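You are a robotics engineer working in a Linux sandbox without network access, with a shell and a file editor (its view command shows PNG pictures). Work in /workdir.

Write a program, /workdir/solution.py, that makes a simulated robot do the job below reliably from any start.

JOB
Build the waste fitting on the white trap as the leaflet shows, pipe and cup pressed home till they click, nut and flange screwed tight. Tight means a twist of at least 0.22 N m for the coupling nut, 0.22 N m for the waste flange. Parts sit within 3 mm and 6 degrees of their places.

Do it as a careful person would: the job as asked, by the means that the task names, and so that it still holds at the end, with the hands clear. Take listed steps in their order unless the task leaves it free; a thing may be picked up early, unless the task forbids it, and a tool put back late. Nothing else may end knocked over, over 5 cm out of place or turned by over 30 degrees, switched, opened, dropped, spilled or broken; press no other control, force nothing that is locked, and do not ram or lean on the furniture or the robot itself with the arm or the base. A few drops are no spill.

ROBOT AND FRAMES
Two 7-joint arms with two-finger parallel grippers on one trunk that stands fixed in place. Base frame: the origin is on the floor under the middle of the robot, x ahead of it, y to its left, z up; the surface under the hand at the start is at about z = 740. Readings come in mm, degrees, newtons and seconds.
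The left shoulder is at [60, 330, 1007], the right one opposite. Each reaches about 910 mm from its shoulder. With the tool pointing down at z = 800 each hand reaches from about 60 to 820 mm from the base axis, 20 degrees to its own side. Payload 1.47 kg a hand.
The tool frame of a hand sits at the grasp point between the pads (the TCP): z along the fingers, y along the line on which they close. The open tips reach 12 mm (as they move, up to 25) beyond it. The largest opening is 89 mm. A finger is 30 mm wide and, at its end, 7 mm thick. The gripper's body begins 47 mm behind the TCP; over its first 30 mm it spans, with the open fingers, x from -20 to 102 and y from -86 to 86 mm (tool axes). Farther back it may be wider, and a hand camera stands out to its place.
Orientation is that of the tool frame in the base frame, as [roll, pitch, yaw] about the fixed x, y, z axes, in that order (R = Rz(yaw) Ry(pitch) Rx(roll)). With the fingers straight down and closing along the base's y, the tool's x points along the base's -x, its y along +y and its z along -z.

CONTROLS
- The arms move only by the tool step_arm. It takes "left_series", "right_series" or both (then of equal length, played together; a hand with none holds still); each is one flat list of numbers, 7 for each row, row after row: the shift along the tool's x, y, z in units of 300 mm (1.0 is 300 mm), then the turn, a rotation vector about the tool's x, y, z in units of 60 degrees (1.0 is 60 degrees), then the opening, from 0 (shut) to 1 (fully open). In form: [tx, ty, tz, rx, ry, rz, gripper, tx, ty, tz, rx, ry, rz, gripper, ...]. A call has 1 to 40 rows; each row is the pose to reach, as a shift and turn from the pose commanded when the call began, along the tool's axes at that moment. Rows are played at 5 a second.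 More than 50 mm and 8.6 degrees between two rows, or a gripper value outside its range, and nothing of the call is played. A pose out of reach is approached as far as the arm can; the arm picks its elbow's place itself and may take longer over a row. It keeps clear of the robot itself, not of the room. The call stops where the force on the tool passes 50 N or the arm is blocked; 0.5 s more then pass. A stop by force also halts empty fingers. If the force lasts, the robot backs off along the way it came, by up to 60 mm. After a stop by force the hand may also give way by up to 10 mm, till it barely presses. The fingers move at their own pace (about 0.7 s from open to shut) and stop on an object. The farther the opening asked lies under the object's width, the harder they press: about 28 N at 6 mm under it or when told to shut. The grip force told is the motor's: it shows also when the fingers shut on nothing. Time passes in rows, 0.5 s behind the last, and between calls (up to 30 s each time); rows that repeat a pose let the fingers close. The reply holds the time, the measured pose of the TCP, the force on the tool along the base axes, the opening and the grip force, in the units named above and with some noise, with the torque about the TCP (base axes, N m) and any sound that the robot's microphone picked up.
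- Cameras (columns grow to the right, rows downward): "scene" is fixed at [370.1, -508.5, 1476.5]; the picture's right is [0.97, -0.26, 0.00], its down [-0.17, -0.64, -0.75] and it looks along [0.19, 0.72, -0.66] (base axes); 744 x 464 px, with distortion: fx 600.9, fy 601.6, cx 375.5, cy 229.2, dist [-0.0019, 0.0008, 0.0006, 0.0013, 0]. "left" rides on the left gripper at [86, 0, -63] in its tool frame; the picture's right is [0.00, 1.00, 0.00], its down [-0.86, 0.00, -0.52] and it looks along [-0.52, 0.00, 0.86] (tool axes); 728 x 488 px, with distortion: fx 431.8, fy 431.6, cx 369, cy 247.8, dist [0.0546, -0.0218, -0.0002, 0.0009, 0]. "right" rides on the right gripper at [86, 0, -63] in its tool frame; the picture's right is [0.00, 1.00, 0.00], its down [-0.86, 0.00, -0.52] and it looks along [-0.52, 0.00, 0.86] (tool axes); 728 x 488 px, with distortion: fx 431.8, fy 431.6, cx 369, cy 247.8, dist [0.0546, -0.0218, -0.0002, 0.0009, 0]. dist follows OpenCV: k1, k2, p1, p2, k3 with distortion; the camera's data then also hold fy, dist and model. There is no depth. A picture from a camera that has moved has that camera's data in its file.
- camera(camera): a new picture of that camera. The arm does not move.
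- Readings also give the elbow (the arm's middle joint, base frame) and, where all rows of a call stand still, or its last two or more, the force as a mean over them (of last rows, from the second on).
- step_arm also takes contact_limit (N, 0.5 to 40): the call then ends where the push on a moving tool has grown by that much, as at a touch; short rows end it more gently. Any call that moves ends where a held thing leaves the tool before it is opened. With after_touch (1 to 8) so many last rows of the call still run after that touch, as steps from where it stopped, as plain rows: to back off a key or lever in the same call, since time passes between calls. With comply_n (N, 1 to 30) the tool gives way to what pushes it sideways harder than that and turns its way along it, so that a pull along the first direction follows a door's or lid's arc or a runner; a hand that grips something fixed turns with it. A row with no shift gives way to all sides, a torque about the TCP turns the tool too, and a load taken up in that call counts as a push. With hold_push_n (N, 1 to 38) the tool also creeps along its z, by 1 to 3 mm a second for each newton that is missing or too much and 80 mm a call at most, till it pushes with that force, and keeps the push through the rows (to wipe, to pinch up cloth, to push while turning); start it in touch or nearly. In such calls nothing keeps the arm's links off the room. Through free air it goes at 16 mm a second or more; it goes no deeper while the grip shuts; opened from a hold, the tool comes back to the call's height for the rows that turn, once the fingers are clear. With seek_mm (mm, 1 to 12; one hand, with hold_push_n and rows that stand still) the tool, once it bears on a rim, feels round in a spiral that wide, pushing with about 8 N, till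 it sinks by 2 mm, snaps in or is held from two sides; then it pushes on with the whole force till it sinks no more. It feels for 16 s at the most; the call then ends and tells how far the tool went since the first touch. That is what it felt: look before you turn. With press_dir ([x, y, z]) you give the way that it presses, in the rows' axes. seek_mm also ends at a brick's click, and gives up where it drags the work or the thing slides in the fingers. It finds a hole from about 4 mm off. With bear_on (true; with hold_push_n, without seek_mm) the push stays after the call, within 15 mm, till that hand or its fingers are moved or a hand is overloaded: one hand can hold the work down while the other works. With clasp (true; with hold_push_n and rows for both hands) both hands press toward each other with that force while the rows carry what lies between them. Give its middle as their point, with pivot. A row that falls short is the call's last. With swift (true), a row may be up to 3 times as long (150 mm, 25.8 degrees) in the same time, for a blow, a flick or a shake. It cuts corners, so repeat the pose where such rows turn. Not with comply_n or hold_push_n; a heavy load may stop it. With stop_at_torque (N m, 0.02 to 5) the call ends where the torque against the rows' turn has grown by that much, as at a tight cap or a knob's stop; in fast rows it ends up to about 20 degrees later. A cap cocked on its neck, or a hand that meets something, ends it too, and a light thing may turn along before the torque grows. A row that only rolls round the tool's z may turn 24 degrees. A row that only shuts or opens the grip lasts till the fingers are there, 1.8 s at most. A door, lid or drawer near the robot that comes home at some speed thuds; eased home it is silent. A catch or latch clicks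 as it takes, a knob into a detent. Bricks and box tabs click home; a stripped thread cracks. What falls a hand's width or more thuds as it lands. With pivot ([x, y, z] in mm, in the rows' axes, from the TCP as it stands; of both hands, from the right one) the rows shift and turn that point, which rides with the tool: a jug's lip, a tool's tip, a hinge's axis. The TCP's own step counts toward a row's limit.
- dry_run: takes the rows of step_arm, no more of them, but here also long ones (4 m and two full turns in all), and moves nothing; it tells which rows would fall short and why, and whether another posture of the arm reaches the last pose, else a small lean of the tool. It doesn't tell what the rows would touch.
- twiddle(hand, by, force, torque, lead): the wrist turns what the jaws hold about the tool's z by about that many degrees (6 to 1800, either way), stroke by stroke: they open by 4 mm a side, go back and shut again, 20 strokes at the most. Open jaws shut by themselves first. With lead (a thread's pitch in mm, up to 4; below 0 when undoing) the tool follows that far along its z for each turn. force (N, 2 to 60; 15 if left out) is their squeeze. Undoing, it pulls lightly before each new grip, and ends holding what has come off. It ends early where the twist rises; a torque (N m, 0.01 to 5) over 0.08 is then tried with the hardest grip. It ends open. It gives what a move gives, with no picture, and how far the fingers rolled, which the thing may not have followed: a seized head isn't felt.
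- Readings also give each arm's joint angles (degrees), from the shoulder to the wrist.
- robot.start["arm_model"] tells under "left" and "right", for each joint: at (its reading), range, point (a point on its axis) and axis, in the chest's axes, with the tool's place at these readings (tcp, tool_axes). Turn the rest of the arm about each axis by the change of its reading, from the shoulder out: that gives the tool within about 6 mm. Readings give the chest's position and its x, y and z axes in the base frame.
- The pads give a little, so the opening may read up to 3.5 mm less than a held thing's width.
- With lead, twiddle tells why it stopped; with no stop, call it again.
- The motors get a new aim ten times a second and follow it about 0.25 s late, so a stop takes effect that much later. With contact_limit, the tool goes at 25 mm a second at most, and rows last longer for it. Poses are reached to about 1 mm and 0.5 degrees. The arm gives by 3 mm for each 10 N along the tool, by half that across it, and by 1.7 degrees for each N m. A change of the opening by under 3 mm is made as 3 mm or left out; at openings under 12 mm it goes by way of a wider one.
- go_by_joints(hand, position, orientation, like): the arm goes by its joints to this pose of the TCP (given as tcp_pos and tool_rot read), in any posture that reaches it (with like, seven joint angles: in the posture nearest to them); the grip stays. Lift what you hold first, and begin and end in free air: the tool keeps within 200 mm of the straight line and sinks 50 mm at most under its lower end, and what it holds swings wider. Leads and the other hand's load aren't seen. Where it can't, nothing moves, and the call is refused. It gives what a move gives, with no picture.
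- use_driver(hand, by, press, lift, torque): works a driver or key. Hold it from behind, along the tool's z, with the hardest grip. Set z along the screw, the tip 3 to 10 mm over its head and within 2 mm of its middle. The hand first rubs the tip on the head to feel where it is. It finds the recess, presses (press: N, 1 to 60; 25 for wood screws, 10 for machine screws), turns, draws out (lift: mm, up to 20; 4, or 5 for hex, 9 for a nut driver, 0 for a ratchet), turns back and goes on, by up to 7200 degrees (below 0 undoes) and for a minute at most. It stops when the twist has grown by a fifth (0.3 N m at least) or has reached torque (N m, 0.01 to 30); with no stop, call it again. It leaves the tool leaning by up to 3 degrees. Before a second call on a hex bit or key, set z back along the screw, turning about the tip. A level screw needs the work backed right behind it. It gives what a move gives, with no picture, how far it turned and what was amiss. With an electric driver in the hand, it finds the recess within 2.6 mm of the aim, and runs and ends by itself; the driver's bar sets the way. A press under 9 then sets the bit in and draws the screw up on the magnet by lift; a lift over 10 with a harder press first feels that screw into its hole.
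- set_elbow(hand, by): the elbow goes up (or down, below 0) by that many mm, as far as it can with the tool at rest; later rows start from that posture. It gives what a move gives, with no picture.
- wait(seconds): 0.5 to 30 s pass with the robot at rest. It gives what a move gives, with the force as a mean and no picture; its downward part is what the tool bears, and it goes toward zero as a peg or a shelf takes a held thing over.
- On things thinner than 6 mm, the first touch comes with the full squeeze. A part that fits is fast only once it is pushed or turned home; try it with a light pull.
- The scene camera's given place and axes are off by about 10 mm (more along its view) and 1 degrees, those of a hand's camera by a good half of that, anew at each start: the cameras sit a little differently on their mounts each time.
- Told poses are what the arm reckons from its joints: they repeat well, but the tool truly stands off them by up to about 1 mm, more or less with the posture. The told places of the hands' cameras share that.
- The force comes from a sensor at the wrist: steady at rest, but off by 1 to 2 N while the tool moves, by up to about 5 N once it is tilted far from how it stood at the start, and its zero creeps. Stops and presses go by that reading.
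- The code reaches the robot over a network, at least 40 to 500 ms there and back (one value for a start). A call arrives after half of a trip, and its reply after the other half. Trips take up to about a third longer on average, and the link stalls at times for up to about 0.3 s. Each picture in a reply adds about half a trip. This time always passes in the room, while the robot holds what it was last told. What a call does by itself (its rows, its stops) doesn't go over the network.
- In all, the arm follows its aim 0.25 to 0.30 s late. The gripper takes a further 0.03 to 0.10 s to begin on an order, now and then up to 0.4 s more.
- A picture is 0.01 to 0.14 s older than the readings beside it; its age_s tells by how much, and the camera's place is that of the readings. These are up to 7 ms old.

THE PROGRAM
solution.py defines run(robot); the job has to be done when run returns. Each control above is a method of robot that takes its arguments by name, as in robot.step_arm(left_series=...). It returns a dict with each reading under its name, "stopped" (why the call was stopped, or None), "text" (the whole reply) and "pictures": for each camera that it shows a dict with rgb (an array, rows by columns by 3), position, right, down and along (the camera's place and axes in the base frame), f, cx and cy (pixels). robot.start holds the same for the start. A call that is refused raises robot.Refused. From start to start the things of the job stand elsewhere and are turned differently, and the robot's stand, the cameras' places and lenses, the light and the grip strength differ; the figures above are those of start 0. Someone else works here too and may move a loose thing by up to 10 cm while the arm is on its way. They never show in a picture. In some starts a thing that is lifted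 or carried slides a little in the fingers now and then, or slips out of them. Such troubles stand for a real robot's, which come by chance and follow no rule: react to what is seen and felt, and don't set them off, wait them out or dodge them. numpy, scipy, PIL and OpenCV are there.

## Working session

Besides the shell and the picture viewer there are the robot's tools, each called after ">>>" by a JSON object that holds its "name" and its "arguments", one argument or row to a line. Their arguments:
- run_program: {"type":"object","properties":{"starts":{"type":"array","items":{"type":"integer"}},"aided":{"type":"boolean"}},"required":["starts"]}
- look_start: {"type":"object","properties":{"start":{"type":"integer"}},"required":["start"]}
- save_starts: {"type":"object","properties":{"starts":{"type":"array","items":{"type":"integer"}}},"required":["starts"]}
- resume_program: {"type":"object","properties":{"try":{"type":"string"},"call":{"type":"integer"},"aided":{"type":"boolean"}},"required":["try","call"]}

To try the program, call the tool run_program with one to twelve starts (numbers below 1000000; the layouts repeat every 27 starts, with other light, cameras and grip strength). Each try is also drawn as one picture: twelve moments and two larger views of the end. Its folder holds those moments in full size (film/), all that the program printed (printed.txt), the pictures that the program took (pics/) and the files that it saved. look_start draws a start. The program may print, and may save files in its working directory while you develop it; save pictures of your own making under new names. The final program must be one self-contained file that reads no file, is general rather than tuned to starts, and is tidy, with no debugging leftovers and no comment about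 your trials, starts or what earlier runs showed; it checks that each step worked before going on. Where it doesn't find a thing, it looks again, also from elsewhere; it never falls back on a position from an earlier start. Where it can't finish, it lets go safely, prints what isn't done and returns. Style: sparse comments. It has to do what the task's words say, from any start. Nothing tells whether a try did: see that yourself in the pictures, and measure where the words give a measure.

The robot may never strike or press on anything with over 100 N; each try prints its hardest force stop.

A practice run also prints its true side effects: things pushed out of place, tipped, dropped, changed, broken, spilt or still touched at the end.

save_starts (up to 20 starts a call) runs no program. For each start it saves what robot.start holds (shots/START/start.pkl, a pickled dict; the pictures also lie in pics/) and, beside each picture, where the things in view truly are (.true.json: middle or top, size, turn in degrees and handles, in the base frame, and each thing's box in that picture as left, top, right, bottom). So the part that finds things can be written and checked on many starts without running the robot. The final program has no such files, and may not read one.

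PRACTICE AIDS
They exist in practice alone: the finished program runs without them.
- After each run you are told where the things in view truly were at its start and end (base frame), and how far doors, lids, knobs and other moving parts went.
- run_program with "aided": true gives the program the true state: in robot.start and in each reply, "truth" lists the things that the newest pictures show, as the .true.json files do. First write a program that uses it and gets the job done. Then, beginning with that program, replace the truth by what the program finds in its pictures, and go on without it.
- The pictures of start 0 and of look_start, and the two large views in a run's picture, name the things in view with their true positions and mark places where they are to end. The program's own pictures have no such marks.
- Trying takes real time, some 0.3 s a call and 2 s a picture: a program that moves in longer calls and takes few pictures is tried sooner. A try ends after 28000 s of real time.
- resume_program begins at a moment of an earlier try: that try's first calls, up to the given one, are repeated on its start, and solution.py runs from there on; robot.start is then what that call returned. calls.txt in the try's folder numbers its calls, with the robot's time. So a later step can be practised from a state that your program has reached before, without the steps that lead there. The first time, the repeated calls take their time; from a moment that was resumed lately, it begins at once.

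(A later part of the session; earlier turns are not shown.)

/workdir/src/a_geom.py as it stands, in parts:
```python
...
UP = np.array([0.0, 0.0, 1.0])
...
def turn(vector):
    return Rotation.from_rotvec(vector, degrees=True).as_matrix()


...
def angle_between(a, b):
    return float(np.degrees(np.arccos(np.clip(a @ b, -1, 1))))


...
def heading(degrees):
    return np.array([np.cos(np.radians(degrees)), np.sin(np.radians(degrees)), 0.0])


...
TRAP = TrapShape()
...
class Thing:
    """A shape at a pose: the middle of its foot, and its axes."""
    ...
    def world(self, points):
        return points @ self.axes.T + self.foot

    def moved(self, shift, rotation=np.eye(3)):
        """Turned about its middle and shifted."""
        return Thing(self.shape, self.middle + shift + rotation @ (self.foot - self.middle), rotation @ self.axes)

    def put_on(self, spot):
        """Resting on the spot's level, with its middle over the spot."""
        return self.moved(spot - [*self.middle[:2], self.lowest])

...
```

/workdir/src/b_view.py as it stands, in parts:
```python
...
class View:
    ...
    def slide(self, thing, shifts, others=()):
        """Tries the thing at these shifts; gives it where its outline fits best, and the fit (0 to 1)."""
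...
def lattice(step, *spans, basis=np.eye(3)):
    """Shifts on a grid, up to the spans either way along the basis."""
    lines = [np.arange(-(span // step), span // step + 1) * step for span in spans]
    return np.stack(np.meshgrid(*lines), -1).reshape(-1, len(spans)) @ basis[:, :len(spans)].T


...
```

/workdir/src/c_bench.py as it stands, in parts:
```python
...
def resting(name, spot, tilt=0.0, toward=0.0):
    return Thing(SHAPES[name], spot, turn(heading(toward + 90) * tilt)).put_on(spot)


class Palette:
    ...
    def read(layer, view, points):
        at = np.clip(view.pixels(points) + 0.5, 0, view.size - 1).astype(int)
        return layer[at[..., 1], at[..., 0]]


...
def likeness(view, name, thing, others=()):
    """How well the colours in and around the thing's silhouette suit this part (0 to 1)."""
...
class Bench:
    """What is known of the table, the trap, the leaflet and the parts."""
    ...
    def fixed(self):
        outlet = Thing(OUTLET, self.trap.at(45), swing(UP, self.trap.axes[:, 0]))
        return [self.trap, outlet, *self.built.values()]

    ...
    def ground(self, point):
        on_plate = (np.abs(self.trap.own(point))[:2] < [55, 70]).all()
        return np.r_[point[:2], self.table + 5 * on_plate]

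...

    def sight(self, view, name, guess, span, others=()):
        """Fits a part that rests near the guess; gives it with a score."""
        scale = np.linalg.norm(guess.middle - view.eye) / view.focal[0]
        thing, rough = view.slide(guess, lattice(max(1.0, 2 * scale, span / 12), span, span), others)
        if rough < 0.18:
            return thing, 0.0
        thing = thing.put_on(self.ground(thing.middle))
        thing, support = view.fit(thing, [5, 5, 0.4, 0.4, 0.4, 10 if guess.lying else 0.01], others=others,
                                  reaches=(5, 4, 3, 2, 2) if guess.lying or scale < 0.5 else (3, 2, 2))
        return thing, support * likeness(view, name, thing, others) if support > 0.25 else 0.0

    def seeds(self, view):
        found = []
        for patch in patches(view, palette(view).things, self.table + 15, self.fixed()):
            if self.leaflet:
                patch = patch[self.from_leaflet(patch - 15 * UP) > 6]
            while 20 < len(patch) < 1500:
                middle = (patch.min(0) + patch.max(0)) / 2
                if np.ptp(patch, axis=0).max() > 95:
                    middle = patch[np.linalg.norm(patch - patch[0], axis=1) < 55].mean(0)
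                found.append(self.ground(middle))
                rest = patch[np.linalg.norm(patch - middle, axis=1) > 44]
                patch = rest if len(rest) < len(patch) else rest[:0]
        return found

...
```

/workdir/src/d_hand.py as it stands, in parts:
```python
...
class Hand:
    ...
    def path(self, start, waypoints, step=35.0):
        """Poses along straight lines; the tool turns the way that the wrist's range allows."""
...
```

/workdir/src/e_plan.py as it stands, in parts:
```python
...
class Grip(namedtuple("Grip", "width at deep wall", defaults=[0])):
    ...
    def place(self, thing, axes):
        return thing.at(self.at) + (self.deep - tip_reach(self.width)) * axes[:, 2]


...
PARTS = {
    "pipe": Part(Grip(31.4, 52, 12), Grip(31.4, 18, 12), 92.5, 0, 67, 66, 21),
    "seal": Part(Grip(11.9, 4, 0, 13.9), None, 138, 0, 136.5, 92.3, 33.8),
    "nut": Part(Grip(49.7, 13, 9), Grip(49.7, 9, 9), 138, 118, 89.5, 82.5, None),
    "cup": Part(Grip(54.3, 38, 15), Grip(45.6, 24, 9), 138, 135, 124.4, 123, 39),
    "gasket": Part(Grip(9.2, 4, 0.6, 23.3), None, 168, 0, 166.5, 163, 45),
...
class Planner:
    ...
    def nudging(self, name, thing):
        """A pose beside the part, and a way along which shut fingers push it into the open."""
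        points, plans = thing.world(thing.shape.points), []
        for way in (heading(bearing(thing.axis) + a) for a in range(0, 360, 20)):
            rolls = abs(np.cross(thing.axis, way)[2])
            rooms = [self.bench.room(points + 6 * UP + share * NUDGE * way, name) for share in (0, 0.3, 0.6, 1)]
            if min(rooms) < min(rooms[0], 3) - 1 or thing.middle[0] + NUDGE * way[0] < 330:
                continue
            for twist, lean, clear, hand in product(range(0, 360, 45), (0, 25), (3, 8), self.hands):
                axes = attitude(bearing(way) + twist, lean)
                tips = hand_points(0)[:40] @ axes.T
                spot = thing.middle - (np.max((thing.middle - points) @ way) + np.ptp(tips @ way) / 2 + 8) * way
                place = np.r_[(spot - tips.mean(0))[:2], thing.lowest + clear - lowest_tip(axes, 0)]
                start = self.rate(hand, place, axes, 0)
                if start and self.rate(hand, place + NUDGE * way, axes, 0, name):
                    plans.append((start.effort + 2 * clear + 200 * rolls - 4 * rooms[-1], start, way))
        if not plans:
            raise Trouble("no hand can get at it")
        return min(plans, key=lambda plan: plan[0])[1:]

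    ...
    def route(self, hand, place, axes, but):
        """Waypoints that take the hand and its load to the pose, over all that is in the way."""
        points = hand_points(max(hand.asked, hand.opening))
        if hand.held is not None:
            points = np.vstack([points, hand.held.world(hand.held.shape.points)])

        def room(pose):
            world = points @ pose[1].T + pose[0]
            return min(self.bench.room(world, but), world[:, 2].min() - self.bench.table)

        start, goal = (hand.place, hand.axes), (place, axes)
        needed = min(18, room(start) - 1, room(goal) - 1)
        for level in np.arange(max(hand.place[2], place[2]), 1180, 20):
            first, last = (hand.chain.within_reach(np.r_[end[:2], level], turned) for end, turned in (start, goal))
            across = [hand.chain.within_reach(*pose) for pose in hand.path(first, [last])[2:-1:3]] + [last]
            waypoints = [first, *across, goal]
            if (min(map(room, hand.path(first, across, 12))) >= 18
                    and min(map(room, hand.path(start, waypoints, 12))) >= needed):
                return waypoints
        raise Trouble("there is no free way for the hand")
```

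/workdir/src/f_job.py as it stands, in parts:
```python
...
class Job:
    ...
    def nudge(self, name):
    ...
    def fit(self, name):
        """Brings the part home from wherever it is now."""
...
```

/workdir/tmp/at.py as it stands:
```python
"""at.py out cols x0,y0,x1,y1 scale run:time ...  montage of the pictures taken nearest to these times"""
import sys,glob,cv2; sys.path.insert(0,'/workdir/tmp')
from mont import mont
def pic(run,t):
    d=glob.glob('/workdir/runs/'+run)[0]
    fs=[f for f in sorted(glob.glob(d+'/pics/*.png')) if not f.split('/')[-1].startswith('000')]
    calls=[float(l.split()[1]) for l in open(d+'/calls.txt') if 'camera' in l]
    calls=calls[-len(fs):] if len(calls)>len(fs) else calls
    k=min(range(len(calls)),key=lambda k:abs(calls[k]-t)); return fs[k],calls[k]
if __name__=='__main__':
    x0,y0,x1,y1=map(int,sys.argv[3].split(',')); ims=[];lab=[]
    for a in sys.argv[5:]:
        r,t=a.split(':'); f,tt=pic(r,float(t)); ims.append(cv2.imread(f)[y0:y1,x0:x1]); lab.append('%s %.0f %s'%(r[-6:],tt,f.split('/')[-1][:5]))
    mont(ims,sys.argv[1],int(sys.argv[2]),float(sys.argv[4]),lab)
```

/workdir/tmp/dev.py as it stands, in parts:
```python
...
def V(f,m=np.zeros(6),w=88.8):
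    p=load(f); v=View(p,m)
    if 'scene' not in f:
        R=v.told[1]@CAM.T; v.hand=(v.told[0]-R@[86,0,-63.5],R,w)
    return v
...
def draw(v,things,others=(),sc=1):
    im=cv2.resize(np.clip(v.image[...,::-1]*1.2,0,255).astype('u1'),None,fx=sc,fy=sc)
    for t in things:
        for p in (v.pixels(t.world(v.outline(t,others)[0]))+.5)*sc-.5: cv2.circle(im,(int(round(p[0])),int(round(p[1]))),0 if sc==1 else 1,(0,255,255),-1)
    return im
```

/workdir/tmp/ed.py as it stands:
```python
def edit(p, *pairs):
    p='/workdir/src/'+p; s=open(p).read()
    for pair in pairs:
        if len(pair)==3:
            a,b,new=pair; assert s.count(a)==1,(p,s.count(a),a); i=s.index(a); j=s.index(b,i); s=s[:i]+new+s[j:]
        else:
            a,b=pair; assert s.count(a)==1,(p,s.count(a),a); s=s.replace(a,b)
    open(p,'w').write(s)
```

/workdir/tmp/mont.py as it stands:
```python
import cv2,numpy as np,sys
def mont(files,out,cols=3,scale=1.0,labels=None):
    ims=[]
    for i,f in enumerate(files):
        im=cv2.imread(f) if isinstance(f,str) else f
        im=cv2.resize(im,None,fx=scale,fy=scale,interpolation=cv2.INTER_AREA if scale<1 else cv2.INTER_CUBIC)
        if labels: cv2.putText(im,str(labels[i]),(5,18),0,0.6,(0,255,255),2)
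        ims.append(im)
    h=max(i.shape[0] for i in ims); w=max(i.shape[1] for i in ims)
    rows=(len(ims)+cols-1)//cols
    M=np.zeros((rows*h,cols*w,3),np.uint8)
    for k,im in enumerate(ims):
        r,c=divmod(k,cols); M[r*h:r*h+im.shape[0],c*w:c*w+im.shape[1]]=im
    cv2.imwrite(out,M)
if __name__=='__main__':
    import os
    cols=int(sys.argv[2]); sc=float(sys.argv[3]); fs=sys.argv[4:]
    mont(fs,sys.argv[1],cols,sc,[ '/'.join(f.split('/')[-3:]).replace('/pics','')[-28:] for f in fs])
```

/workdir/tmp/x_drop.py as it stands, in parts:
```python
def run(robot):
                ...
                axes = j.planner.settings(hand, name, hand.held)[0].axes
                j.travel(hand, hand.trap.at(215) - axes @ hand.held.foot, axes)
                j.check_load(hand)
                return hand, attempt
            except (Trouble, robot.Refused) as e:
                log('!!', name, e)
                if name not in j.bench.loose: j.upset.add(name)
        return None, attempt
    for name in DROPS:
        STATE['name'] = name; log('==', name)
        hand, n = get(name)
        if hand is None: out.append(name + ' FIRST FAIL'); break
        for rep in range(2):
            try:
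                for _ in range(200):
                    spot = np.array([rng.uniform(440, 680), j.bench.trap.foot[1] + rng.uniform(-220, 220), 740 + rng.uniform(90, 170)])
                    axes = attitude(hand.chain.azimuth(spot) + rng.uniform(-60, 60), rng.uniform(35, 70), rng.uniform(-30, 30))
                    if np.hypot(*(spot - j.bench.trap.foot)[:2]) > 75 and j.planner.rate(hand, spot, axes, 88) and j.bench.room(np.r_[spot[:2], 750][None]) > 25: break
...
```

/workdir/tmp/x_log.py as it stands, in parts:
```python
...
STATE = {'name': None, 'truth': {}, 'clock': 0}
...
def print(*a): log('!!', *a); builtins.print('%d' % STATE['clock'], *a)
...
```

```bash
cd /workdir && cp -r src tmp/src_057 && python tmp/summ.py 057; awk '$1>=195 && $1<=310' runs/057_start84/log.txt | cut -c1-130;  awk '$1>=425 && $1<=480' runs/057_start82/log.txt | cut -c1-130; grep -h -B4 'gasket: it slipped' runs/057*/log.txt | cut -c1-130; grep -h 'shut w [ 19][0-9.]\{2,3\} ' runs/057*/log.txt | awk '{printf "%s/%s ",$4,$7}'
```

```text
057_start81 pi 20N 64.9 se 16N 92.7 nu N 81.6 cu 28N 123.4 ga 13N 163.5 fl N 151.6 pl 6N 160.6
057_start82 pi 20N 64.2 se 16N 92.8 nu N 81.9 cu 20N 123.3 ga 13N 163.5 fl N 151.5 pl 6N 159.2
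057_start83 pi 28N 64.1 se 13N 91.2 nu N 81.4 cu 20N 123.1 ga 13N 163.2 fl 6N 151.2 pl N 159.6
      115 pipe lay
057_start84 pi 28N 64.2 se 28N 92.9 nu N 80.9 cu 20N 123.4 ga 13N 163.3 fl 6N 151.5 pl 6N 159.4
      102 pipe lay
057_start85 pi 20N 64.0 se 16N 91.7 nu N 82.0 cu 28N 123.6 ga 16N 163.5 fl N 152.3 pl 6N 159.2
057_start86 pi 28N 64.1 se 19N 92.2 nu N 81.2 cu 28N 123.3 ga 13N 163.0 fl N 151.5 pl 6N 159.3
057_start87 pi 28N 64.3 se 16N 93.7 nu N 82.1 cu 35N 123.4 ga 13N 163.7 fl N 151.8 pl 6N 159.9
      101 pipe lay
057_start88 pi 28N 64.4 se 13N 92.5 nu N 81.7 cu 35N 123.2 ga 13N 163.2 fl N 151.6 pl 6N 160.4
057_start89 pi 28N 64.7 se 19N 93.1 nu N 81.7 cu 28N 123.5 ga 13N 163.0 fl N 151.0 pl 6N 159.9
      103 pipe lay
057_start90 pi 28N 64.7 se 13N 91.3 nu N 81.3 cu 28N 123.6 ga 13N 163.0 fl 6N 151.8 pl 6N 159.8
      104 pipe lay
      517 gasket lay
057_start91 pi 28N 64.7 se 13N 90.5 nu N 81.4 cu 20N 123.8 ga 16N 163.2 fl N 152.0 pl 6N 158.9
057_start92 pi 28N 63.8 se 13N 93.2 nu N 80.6 cu 28N 123.2 ga 13N 163.9 fl 6N 152.0 pl 6N 159.6
 197   shut w 11.7 low corner 4.4 [-0.1 -0.2  0.2]
 198   load [ 0.3 -0.  -0.6] turn 0.5 [0.83, 0.84] w 11.7 err [-0.2  0.9  0. ] tilt 1/0
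 201   load [-0.1 -0.2  0.3] turn 0.2 [0.84, 0.84] w 11.7 err [0.6 0.4 0.7] tilt 0/0
 203   load [ 0.   0.1 -0.1] turn 0.2 [0.84, 0.84] w 11.7 err [0.1 1.  0.2] tilt 0/0
 210   let go l [606.7  61.9 906.4] [-30.   1.   0.] w11.7 F[-0.1 -0.1  0.3] [  0.3  -0.5 137.5]
 213   push 9  tips [  7.3  11.7 140.6] w 11.7 [0.  0.6 8.6]
 216   push 2.5  tips [  7.6  12.  140.2] w 14.8 [-0.8  0.6  3.4]
 227   stack [  0.1  -0.4 135.2] 0.9 err [0.  0.9 0.4] tilt 0/0
 239   gauge 33.8 -> 33.3 asked 33.4
 246   push 13  tips [  0.2  -0.1 143.1] w 33.5 [-2.5  1.4 12.1]
 248   push 16  tips [  0.4   0.2 142.9] w 34.3 [-2.4  1.9 16.2]
 249   push 19  tips [  0.6   0.2 142.2] w 34.8 [-1.4  0.3 18.2]
 250   push 22  tips [  0.8   0.4 141.8] w 35.6 [-0.7  0.1 21.7]
 252   push 25  tips [  0.9   0.5 141.1] w 35.9 [-0.5  0.  23.5]
 253   push 28  tips [  1.    0.6 139.7] w 36.9 [ 0.2 -0.4 26.7]
 255   >> ['stopped in row 5 (left hand): the held thing left the tool']
 257 !! seal: it does not slide home
 261   stack [ -1.6   0.2 126.5] 0.61 err [-1.5  1.3 -5.3] tilt 4/8
 261 == seal
 262   stack [ -0.2  -0.8 128.7] 0.6 err [-0.2  0.5 -3.1] tilt 2/8
 266   gauge 33.8 -> 33.5 asked 33.8
 273   push 13  tips [  1.3   0.6 140. ] w 34.1 [-1.3  0.5 10.7]
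 274   push 13  tips [  1.1   0.7 139.5] w 34.1 [-0.6  0.5 12.3]
 276   push 16  tips [  0.4   0.1 137. ] w 34.3 [-0.5 -0.7 13.2]
 277   push 16  tips [  0.5   0.1 136.8] w 34.3 [-1.9  0.3 15.5]
 283   gauge 34.4 -> 34.3 asked 34.4
 290   push 16  tips [ -0.5   0.4 136.4] w 35.6 [-4.   2.  14.8]
 291   push 16  tips [ -0.6   0.3 136.3] w 35.6 [-0.3  0.6 15.9]
 292   push 19  tips [ -0.3   0.6 136. ] w 35.6 [-1.3  0.6 18.3]
 294   push 22  tips [  0.2   0.8 134.9] w 35.9 [-0.6  0.7 21.3]
 295   push 22  tips [  0.1   0.8 134.5] w 35.9 [ 1.4 -0.2 20.3]
 297   push 25  tips [  0.3   1.3 133.4] w 36.9 [ 0.1  0.  23.3]
 298   >> ['stopped in row 5 (left hand): the held thing left the tool']
 302   gauge 32.7 -> 32.8 asked 32.7
 304   push 25  tips [ -0.1   0.7 125.6] w 34.1 [-2.6  0.2 22.9]
 306   push 25  tips [ -1.7   1.5 115.7] w 33.5 [ 0.2 -0.2 19.1]
 308   push 25  tips [ -2.1   1.6 104.2] w 33.5 [ 0.3 -0.1 19.2]
 310   push 25  tips [ -1.7   1.4 100. ] w 34.3 [-0.9 -0.4 24.8]
 433   gauge 39 -> 38.5 asked 38.5
 443   push 12  tips [  0.3  -0.5 168.7] w 39.2 [-0.6  0.  11.3]
 446   >> ['heard: snap']
 446   push 20  tips [ -0.3  -0.8 167. ] w 37.7 [ 0.4 -0.5 19.7]
 448   >> ['stopped in row 5 (left hand): the held thing left the tool']
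 452   stack [  0.1  -0.5 123.3] 0.87 err [ 0.2 -0.3  0.5] tilt 0/0
 452 state gasket after call 232
 452 == gasket
 452 take left [744.4  99.3 767.2] [-90.   9.   0.] effort 71
 452 !! gasket: there is no free way for the hand
 459 loose gasket(766,96) flange(640,-266) plug(657,-136)
 459 == gasket
 459 take left [744.7 106.1 767.2] [-105.    9.    0.] effort 67
 473   touch True low corner -0.4 [0.6 0.1 0.8]
 476   shut w 9.2 low corner -0.1 [ 0.6 -0.5  0.1]
 477   load [-0.2  0.1 -0.9] turn 0.5 [0.72, 0.72] w 9.2 err [0.4 0.3 0.2] tilt 0/0
 479 take left [676.6 -17.4 767.9] [-90.  -0.   0.] effort 16
 495   touch True low corner 0.1 [ 0.2 -0.2  1. ]
 499   shut w 8.7 low corner 3.4 [ 0.6 -0.4  0.1]
 501   >> ['stopped in row 4 (left hand): the held thing left the tool']
 501 !! gasket: it slipped out of the fingers
--
 460   touch True low corner 0.5 [-0.1  0.   0.2]
 464   shut w 9.2 low corner 3.8 [ 0.   0.3 -0.3]
 466   load [-0.5  0.1  0.5] turn 0.5 [0.74, 0.74] w 9.2 err [-1.3 -1.  -0.2] tilt 1/0
 469   >> ['heard: thud', 'stopped in row 10 (right hand): the held thing left the tool']
 469 !! gasket: it slipped out of the fingers
12.0/4.4 9.7/3.6 11.5/3.8 9.2/-0.1 11.5/4.3 9.3/4.5 11.7/4.4 9.6/3.5 11.6/4.3 9.2/3.8 9.2/4.3 11.6/4.4 9.2/2.4 11.5/4.7 9.6/3.9 12.0/4.7 9.2/4.1 11.6/4.0 11.7/4.4 9.1/1.8 12.0/4.7 9.2/3.8 11.5/4.6 9.2/4.0 
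```

```bash
cd /workdir/tmp && python - <<'E'
from ed import edit
edit('e_plan.py', ('''        needed = min(18, room(start) - 1, room(goal) - 1)
        for level in np.arange(max(hand.place[2], place[2]), 1180, 20):
''','''        at_ends = min(room(start), room(goal)) - 1
        for margin, level in product((18, 7), np.arange(max(hand.place[2], place[2]), 1180, 20)):
'''),
('''12))) >= 18
                    and min(map(room, hand.path(start, waypoints, 12))) >= needed):''','''12))) >= margin
                    and min(map(room, hand.path(start, waypoints, 12))) >= min(margin, at_ends)):'''),
('''        points, plans = thing.world(thing.shape.points), []
''','''        points, plans = thing.world(thing.shape.points), []
        topples = PARTS[name].grip.wall and thing.lying
        heights = (1.4 * thing.shape.radius,) if topples else (3, 8)
'''),
('(0, 25), (3, 8), self.hands)','(0, 25), heights, self.hands)'))
E
cat > x4.py <<'E'
DROPS=['flange','plug','nut','cup']
E
python - <<'E'
s=open('/workdir/tmp/x_drop.py').read()
s=s.replace("    for name in DROPS:\n","""    try:
        STATE['name'] = 'nut'; was = j.bench.loose['nut'].middle; j.nudge('nut'); out.append('nudged %s' % (j.bench.loose['nut'].middle - was))
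    except Trouble as e: out.append('nudge: %s' % e)
    for name in DROPS:
""")
open('/workdir/tmp/x_drop.py','w').write(s)
E
cd .. && tmp/build.sh tmp/x_log.py tmp/x4.py tmp/x_drop.py
```

```text
(no output)
```

>>> {"name": "run_program", "arguments": {
  "starts": [93,94,96,98],
  "aided": true
}}

```text
start 93: the program ran to its end; ended at 400 s after 171 calls; force stops 0; side effects: wa flange on the floor; picture: runs/058_start93/film.png
truly, at the start (base frame, mm): pipe seal middle [685.0, 281.0, 744.0], turned 79.0 degrees; waste gasket middle [561.0, -95.0, 744.0], turned 105.0 degrees; basin plug middle [643.0, -42.0, 755.0], turned -70.0 degrees; tail pipe middle [538.0, 141.0, 756.0], turned 142.0 degrees; coupling nut middle [754.0, 262.0, 751.0], turned -166.0 degrees; waste cup middle [555.0, 251.0, 762.0], turned 152.0 degrees; waste flange middle [443.0, -75.0, 754.0], turned -75.0 degrees
truly, at the end (base frame, mm): pipe seal middle [685.0, 281.0, 744.0], turned 79.0 degrees; waste gasket middle [561.0, -95.0, 744.0], turned 105.0 degrees; basin plug middle [643.0, -42.0, 755.0], turned -70.0 degrees; tail pipe middle [538.0, 141.0, 756.0], turned 142.0 degrees; coupling nut middle [769.0, 299.0, 751.0], turned -158.0 degrees; waste cup middle [575.0, 247.0, 762.0], turned 145.0 degrees; leaflet middle [932.0, 38.0, 873.0], turned -85.0 degrees; tape measure middle [1000.0, -400.0, 773.0], turned -115.0 degrees
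nudged [17.5 37.6 -0. ] | flange t61/63 FAIL 253s

start 94: the program ran to its end; ended at 993 s after 433 calls; force stops 0; side effects: none; picture: runs/058_start94/film.png
truly, at the start (base frame, mm): pipe seal middle [455.0, 342.0, 744.0], turned 70.0 degrees; waste gasket middle [519.0, -9.0, 744.0], turned -168.0 degrees; basin plug middle [577.0, -182.0, 755.0], turned 87.0 degrees; tail pipe middle [757.0, 410.0, 756.0], turned -56.0 degrees; coupling nut middle [677.0, 300.0, 751.0], turned -116.0 degrees; waste cup middle [563.0, 245.0, 762.0], turned 139.0 degrees; waste flange middle [672.0, -42.0, 754.0], turned 155.0 degrees
truly, at the end (base frame, mm): pipe seal middle [455.0, 342.0, 744.0], turned 70.0 degrees; waste gasket middle [519.0, -9.0, 744.0], turned -168.0 degrees; basin plug middle [621.0, -35.0, 758.0], turned 60.0 degrees; tail pipe middle [757.0, 410.0, 756.0], turned -56.0 degrees; coupling nut middle [659.0, 242.0, 765.0], turned 89.0 degrees; waste cup middle [581.0, 243.0, 765.0], turned -69.0 degrees; waste flange middle [462.0, 118.0, 754.0], turned -48.0 degrees; leaflet middle [883.0, 67.0, 873.0], turned -98.0 degrees
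nudged [-23.3  35.7   0.1] | flange t180/180 ok0 126s | flange t180/180 ok0 139s | plug t0/0 ok0 45s | plug t75/76 ok0 43s | nut tNone/180 ok0 76s | nut t90/90 ok0 48s | cup t78/78 ok0 47s | cup t78/78 ok0 122s

start 96: the program ran to its end; ended at 526 s after 256 calls; force stops 0; side effects: none; picture: runs/058_start96/film.png
truly, at the start (base frame, mm): pipe seal middle [552.0, -9.0, 744.0], turned -93.0 degrees; waste gasket middle [634.0, -167.0, 744.0], turned 172.0 degrees; basin plug middle [673.0, -285.0, 755.0], turned 38.0 degrees; tail pipe middle [747.0, 221.0, 756.0], turned -139.0 degrees; coupling nut middle [550.0, -82.0, 751.0], turned -116.0 degrees; waste cup middle [684.0, 138.0, 762.0], turned -172.0 degrees; waste flange middle [439.0, -32.0, 754.0], turned -65.0 degrees
truly, at the end (base frame, mm): pipe seal middle [552.0, -11.0, 744.0], turned -89.0 degrees; waste gasket middle [634.0, -167.0, 744.0], turned 172.0 degrees; coupling nut middle [585.0, -62.0, 756.0], turned -114.0 degrees; waste flange middle [501.0, 80.0, 754.0], turned 146.0 degrees; leaflet middle [937.0, -47.0, 873.0], turned -93.0 degrees
nudged [-30.  -27.9  -0.1] | flange t180/180 ok0 49s | flange t180/180 ok0 61s | plug t0/0 ok0 28s | plug t0/0 ok0 28s | nut t168/180 FAIL 118s

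start 98: the program ran to its end; ended at 910 s after 386 calls; force stops 0; side effects: none; picture: runs/058_start98/film.png
truly, at the start (base frame, mm): pipe seal middle [485.0, 70.0, 744.0], turned 94.0 degrees; waste gasket middle [391.0, -205.0, 744.0], turned -110.0 degrees; basin plug middle [761.0, -301.0, 755.0], turned -52.0 degrees; tail pipe middle [476.0, 226.0, 756.0], turned 159.0 degrees; coupling nut middle [526.0, -122.0, 751.0], turned -108.0 degrees; waste cup middle [669.0, 214.0, 762.0], turned -155.0 degrees; waste flange middle [624.0, -138.0, 754.0], turned 152.0 degrees
truly, at the end (base frame, mm): pipe seal middle [472.0, 67.0, 744.0], turned 90.0 degrees; waste gasket middle [391.0, -205.0, 744.0], turned -110.0 degrees; tail pipe middle [474.0, 228.0, 756.0], turned -36.0 degrees; coupling nut middle [581.0, -121.0, 751.0], turned -63.0 degrees; waste cup middle [466.0, 75.0, 771.0], turned -144.0 degrees; waste flange middle [460.0, -40.0, 754.0], turned 124.0 degrees; leaflet middle [885.0, -2.0, 873.0], turned -85.0 degrees
nudged [-20.1 -36.3  -0.1] | flange t0/0 ok0 35s | flange t180/180 ok0 82s | plug t75/76 ok0 124s | plug tNone/180 ok0 73s | nut t0/0 ok0 38s | nut tNone/180 ok0 79s | cup t78/78 FAIL 171s
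```

```bash
cd /workdir; sed -n '/landed/,$p' runs/058_start93/log.txt | cut -c1-170; echo; tac runs/058_start96/log.txt | sed '/landed/q' | tac | cut -c1-170; echo; tac runs/058_start98/log.txt | sed '/landed/q' | tac | cut -c1-170
```

```text
 156 landed ([666.0, 416.0, 23.0], 61)
 156 nudge
 156 !! flange no hand can get at it
 163 loose pipe(539,141,t90 b53) cup(574,247) seal(685,280) nut(768,300) gasket(557,-93) plug(641,-42)
 169   repose [  4.   6.  26. 107. -26.  70. 101.]
 175 loose seal(684,283) cup(575,247) nut(767,302) gasket(557,-93) plug(641,-42) pipe(536,142,t90 b48)
 182   repose [  20.    6.  -34.  108.   27.   70. -102.]
 215 loose pipe(536,138,t90 b53) gasket(557,-93) seal(681,279) cup(576,247) nut(765,299) plug(641,-41) flange(827,-84,t63 b6)
 238   ends turned 0 [0.0, 0.0] err [  81.5 -487.6  740.3] tilt 63/61
 238 take right [832.3 -84.1 774.9] [ 6. 30.  0.] effort 82
 241 !! flange it is no longer where it was
 245 loose plug(641,-41) pipe(536,138,t90 b53) gasket(557,-93) seal(681,279) cup(576,247) nut(765,299)
 256 loose gasket(559,-96) plug(640,-41) pipe(536,138,t90 b53) seal(681,279) cup(576,247) nut(765,299)
 289 loose pipe(536,139,t90 b53) gasket(557,-93) seal(681,279) cup(576,248) plug(641,-42) nut(764,299) flange(826,-81,t63 b6)
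 308   repose [ 43. -37. -45. 130. -26.  80.  10.]
 315   ends turned 0 [0.0, 0.0] err [  80.8 -484.5  740.3] tilt 63/61
 315 take right [831.6 -81.  774.9] [ 6. 30.  0.] effort 81
 318 !! flange it is no longer where it was
 322 loose plug(641,-42) pipe(536,139,t90 b53) gasket(557,-93) seal(681,279) cup(576,248) nut(764,299)
 329   repose [-12.  51.  37.  46.  -6.  84. -76.]
 335 loose gasket(559,-95) plug(640,-42) pipe(536,139,t90 b53) seal(681,279) cup(576,248) nut(764,299)
 339   repose [ 47.  49. -31.  49.   2.  82.  78.]
 370 loose pipe(536,139,t90 b53) gasket(557,-93) seal(681,279) cup(575,248) plug(641,-42) nut(765,299) flange(827,-80,t63 b6)
 389   repose [ 28. -31. -35. 131. -17.  76.   2.]
 396   ends turned 0 [0.0, 0.0] err [  81.2 -483.4  740.4] tilt 63/61
 396 take right [831.9 -79.9 775. ] [ 6. 30. -0.] effort 83
 399 !! flange it is no longer where it was

 453 landed ([585.0, -62.0, 756.0], 168)
 453 take left [581.6 -62.6 767.8] [-15.  -0.   0.] effort 52
 463 !! nut it is no longer where it was
 473 loose gasket(634,-165) seal(550,-10) flange(499,80) nut(583,-61) cup(683,139) plug(581,161) pipe(747,221,t90 b88)
 479   ends turned 180 [0.34, 0.36] err [-3.1  0.  -5.5] tilt 180/168
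 479 take right [581.9 -62.  767.7] [75. -0.  0.] effort 54
 482 !! nut it is no longer where it was
 485   repose [  0.  28.  33.  92. -16.  65. -37.]
 489 loose seal(550,-10) gasket(633,-165) flange(499,80) nut(582,-60) cup(683,139) plug(581,161) pipe(747,221,t90 b88)
 496   ends turned 180 [0.34, 0.38] err [-2.4 -0.5 -5.5] tilt 180/168
 496 take left [582.6 -62.5 767.7] [-90.  -0.   0.] effort 54
 506 !! nut it is no longer where it was
 516 loose seal(550,-10) gasket(634,-165) flange(499,80) nut(582,-60) cup(683,139) plug(581,161) pipe(747,221,t90 b88)
 522   ends turned 180 [0.36, 0.38] err [-2.9 -0.3 -5.4] tilt 180/168
 522 take right [582.1 -62.3 767.7] [75. -0.  0.] effort 54
 526 !! nut it is no longer where it was

 750 landed ([505.0, 89.0, 765.0], 78)
 750 take left [509.4  74.4 774.3] [-70.  -0.   0.] effort 30
 763   shut w 55.7 low corner 13.2 [-0.3 -0.2  0. ]
 764   load [ 0.1 -0.   0.2] turn 0.1 [0.7, 0.69] w 55.7 err [-0.5  0.1 -0.6] tilt 78/78
 764 lay down
 772   let go l [470.3  67.6 781.6] [-50.   0.   0.] w55.7 F[-0.4 -0.2 -0.2] [-153.7   46.7   27.3]
 778 loose flange(461,-39) pipe(473,227,t90 b-125) plug(581,199) gasket(391,-204) nut(579,-120) cup(466,72,t78 b-59)
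 786   ends turned 0 [0.0, 0.0] err [ 0.8 -2.9 -7. ] tilt 78/93
 786 take right [476.4  56.  773. ] [121.  32.   0.] effort 184
 797 !! cup it is no longer where it was
 807   repose [ 15. -28. -25. 132. -12.  74.  -4.]
 812 loose pipe(473,227,t90 b-125) flange(460,-39) plug(581,200) gasket(391,-204) nut(579,-120) cup(466,73,t78 b-46)
 819   ends turned 0 [0.0, 0.0] err [ 0.7 -1.2 -7. ] tilt 78/93
 819 take right [479.7  60.2 773. ] [134.  32.   0.] effort 184
 826   repose [ 14. -27. -24. 131. -11.  74.  -4.]
 837 !! cup it is no longer where it was
 849 loose pipe(473,227,t90 b-125) flange(461,-39) plug(581,200) gasket(391,-204) nut(579,-120) cup(466,73,t78 b-46)
 856   ends turned 0 [0.0, 0.0] err [ 1.  -1.3 -7. ] tilt 78/93
 856 take right [480.   60.2 773. ] [134.  32.   0.] effort 184
 871 !! cup it is no longer where it was
 884 loose pipe(473,227,t90 b-125) flange(460,-39) plug(580,199) gasket(391,-204) nut(579,-120) cup(466,73,t78 b-46)
 891   ends turned 0 [0.0, 0.0] err [ 0.7 -1.6 -7. ] tilt 78/93
 891 take right [479.8  60.  772.9] [134.  32.   0.] effort 188
 893   repose [  2.   5.  31. 119.  -4.  56. -11.]
 908 !! cup it is no longer where it was
```

```bash
cd /workdir/tmp && python at.py m.png 3 120,0,620,420 0.9 058_start96:463 058_start96:479 058_start93:238 058_start98:778 058_start98:786 058_start98:797; grep -h 'calib' ../runs/058_start9[68]/log.txt; grep -n 'loose' ../runs/058_start98/log.txt | tail -9 | head -5 | cut -c1-170
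```

```text
  45 calib left [-8.7  0.3 -6.8  0.1 -0.2  0.3] [650.    0.1 739.6]
  67 calib right [-3.1  1.8 -4.7  0.1 -0.2  0. ] [648.9   0.5 739.3]
  50 calib left [ 2.2  6.9 -5.5  0.2 -0.1 -0. ] [600.   50.  739.3]
  75 calib right [ 7.3 -3.4 -0.1  0.3 -0.2 -0.3] [600.   50.2 739.4]
53: 397 loose pipe(473,227,t90 b-125) seal(484,70) cup(669,213) gasket(395,-203) flange(459,-40) plug(515,189,t76 b47)
62: 464 loose flange(460,-40) nut(440,-240) pipe(473,227,t90 b-125) seal(484,70) cup(669,213) gasket(395,-203) plug(629,-87)
81: 577 loose flange(460,-39) gasket(391,-204) nut(503,-189) pipe(473,227,t90 b-125) seal(484,70) cup(669,213) plug(579,199)
90: 625 loose seal(484,71) pipe(474,227,t90 b-125) nut(382,128,t180 b-151) flange(460,-39) gasket(391,-204) cup(669,213) plug(579,199)
110: 739 loose pipe(473,227,t90 b-125) plug(581,199) flange(460,-40) gasket(391,-204) nut(579,-120) cup(497,86,t78 b-73)
```

View /workdir/tmp/m.png

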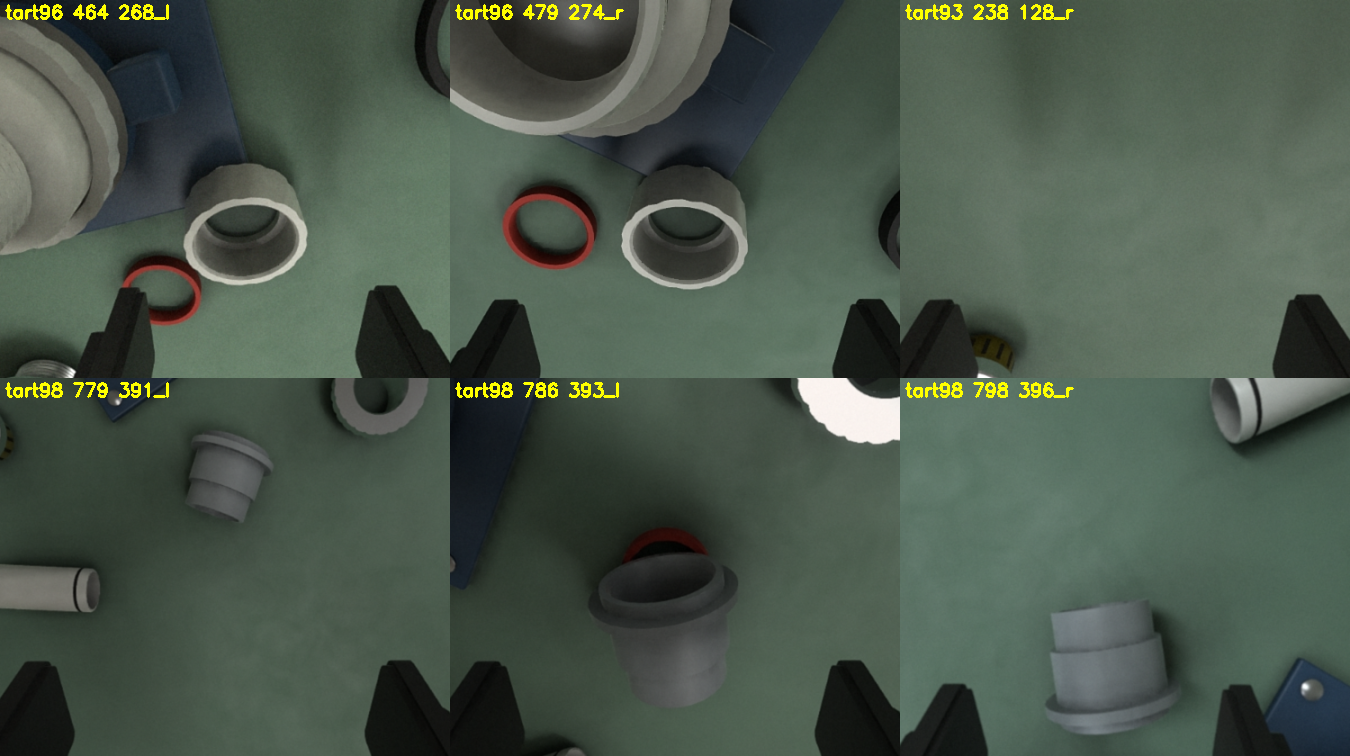

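```bash
cd /workdir/tmp && cat > t13.py <<'E'
from t9 import *
from at import pic
def case(run,t,name,guess,mount,trap,w):
    f,_=pic(run,t); v=V(f,np.array(mount),w); b=Bench(); b.trap=Thing(TRAP,trap); b.table=trap[2]
    g=resting(name,np.array([*guess[:2],b.table]),*guess[2:])
    t0=time.time(); th,sc=b.sight(v,name,g,8,b.fixed(),*sys.argv[1:2]); print(run,t,name,th.middle,round(angle_between(th.axis,UP)),round(sc,2),'%.1fs'%(time.time()-t0))
    return draw(v,[th])
L96=[-8.7,.3,-6.8,.1,-.2,.3];R96=[-3.1,1.8,-4.7,.1,-.2,0];L98=[2.2,6.9,-5.5,.2,-.1,0];R98=[7.3,-3.4,-.1,.3,-.2,-.3]
T96=[650,0,739.6];T98=[600,50,739.3]
ims=[case('058_start96',463,'nut',(582,-62,180,0),L96,T96,64),case('058_start96',479,'nut',(582,-62,180,0),R96,T96,88),case('058_start96',479,'nut',(582,-62,0,0),R96,T96,88),
case('058_start96',482,'nut',(582,-62,180,0),R96,T96,64),
case('058_start98',786,'cup',(466,72,78,-59),L98,T98,88),case('058_start98',786,'cup',(466,72,78,121),L98,T98,88),case('058_start98',797,'cup',(466,72,78,-59),R98,T98,69),case('058_start98',837,'cup',(466,72,78,-46),R98,T98,69)]
mont(ims,'m.png',4,0.55)
E
python t13.py
python - <<'E'
from ed import edit
edit('c_bench.py', ('    def sight(self, view', '    def seeds(self', '''    def sight(self, view, name, guess, span, others=(), propped=False):
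        """Fits a part that rests near the guess, or if propped may lean on something; gives it with a score."""
        scale = np.linalg.norm(guess.middle - view.eye) / view.focal[0]
        shifts = lattice(max(1.0, 2 * scale, span / 12), span, span)
        thing, rough = view.slide(guess, shifts, others)
        support = 0.0
        if rough > 0.18:
            thing, support = view.fit(thing.put_on(self.ground(thing.middle)),
                                      [5, 5, 0.4, 0.4, 0.4, 10 if guess.lying else 0.01], others=others,
                                      reaches=(5, 4, 3, 2, 2) if guess.lying or scale < 0.5 else (3, 2, 2))
        if propped and support < 0.55:
            leaning = [guess.moved(4 * UP, turn(UP * spin) @ turn(heading(toward) * 12))
                       for toward in range(0, 360, 45) for spin in ((-12, 0, 12) if guess.lying else (0,))]
            rough = sorted((view.slide(guess, shifts, others) for guess in leaning), key=lambda fit: -fit[1])
            fits = [view.fit(guess, [5, 5, 3, 6, 6, 8], others=others, reaches=(7, 6, 5, 4, 3, 2, 2))
                    for guess, _ in rough[:4]]
            thing, support = max((thing, support), *fits, key=lambda fit: fit[1])
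        return thing, support * likeness(view, name, thing, others) if support > 0.25 else 0.0

'''))
E
python t13.py 1
```

```text
058_start96 463 nut [582.13 -62.34 750.65] 180 0.35 0.0s
058_start96 479 nut [581.95 -61.94 750.69] 180 0.36 0.0s
058_start96 479 nut [585.   -60.99 750.43] 0 0.34 0.0s
058_start96 482 nut [586.48 -64.28 750.65] 180 0.33 0.0s
058_start98 786 cup [467.89  75.93 763.94] 78 0.0 0.0s
058_start98 786 cup [465.    74.   763.94] 78 0.0 0.0s
058_start98 797 cup [469.78  72.7  763.95] 78 0.31 0.0s
058_start98 837 cup [466.89  70.68 764.01] 78 0.31 0.0s
058_start96 463 nut [584.36 -61.97 755.45] 168 0.63 0.1s
058_start96 479 nut [583.19 -61.04 754.3 ] 168 0.67 0.2s
058_start96 479 nut [583.17 -61.15 754.26] 12 0.54 0.1s
058_start96 482 nut [584.44 -61.25 754.89] 168 0.71 0.1s
058_start98 786 cup [465.04  75.13 769.96] 93 0.6 0.3s
058_start98 786 cup [465.25  75.44 767.32] 90 0.24 0.2s
058_start98 797 cup [465.77  74.93 769.53] 91 0.72 0.2s
058_start98 837 cup [465.1   75.1  770.23] 93 0.64 0.2s
```

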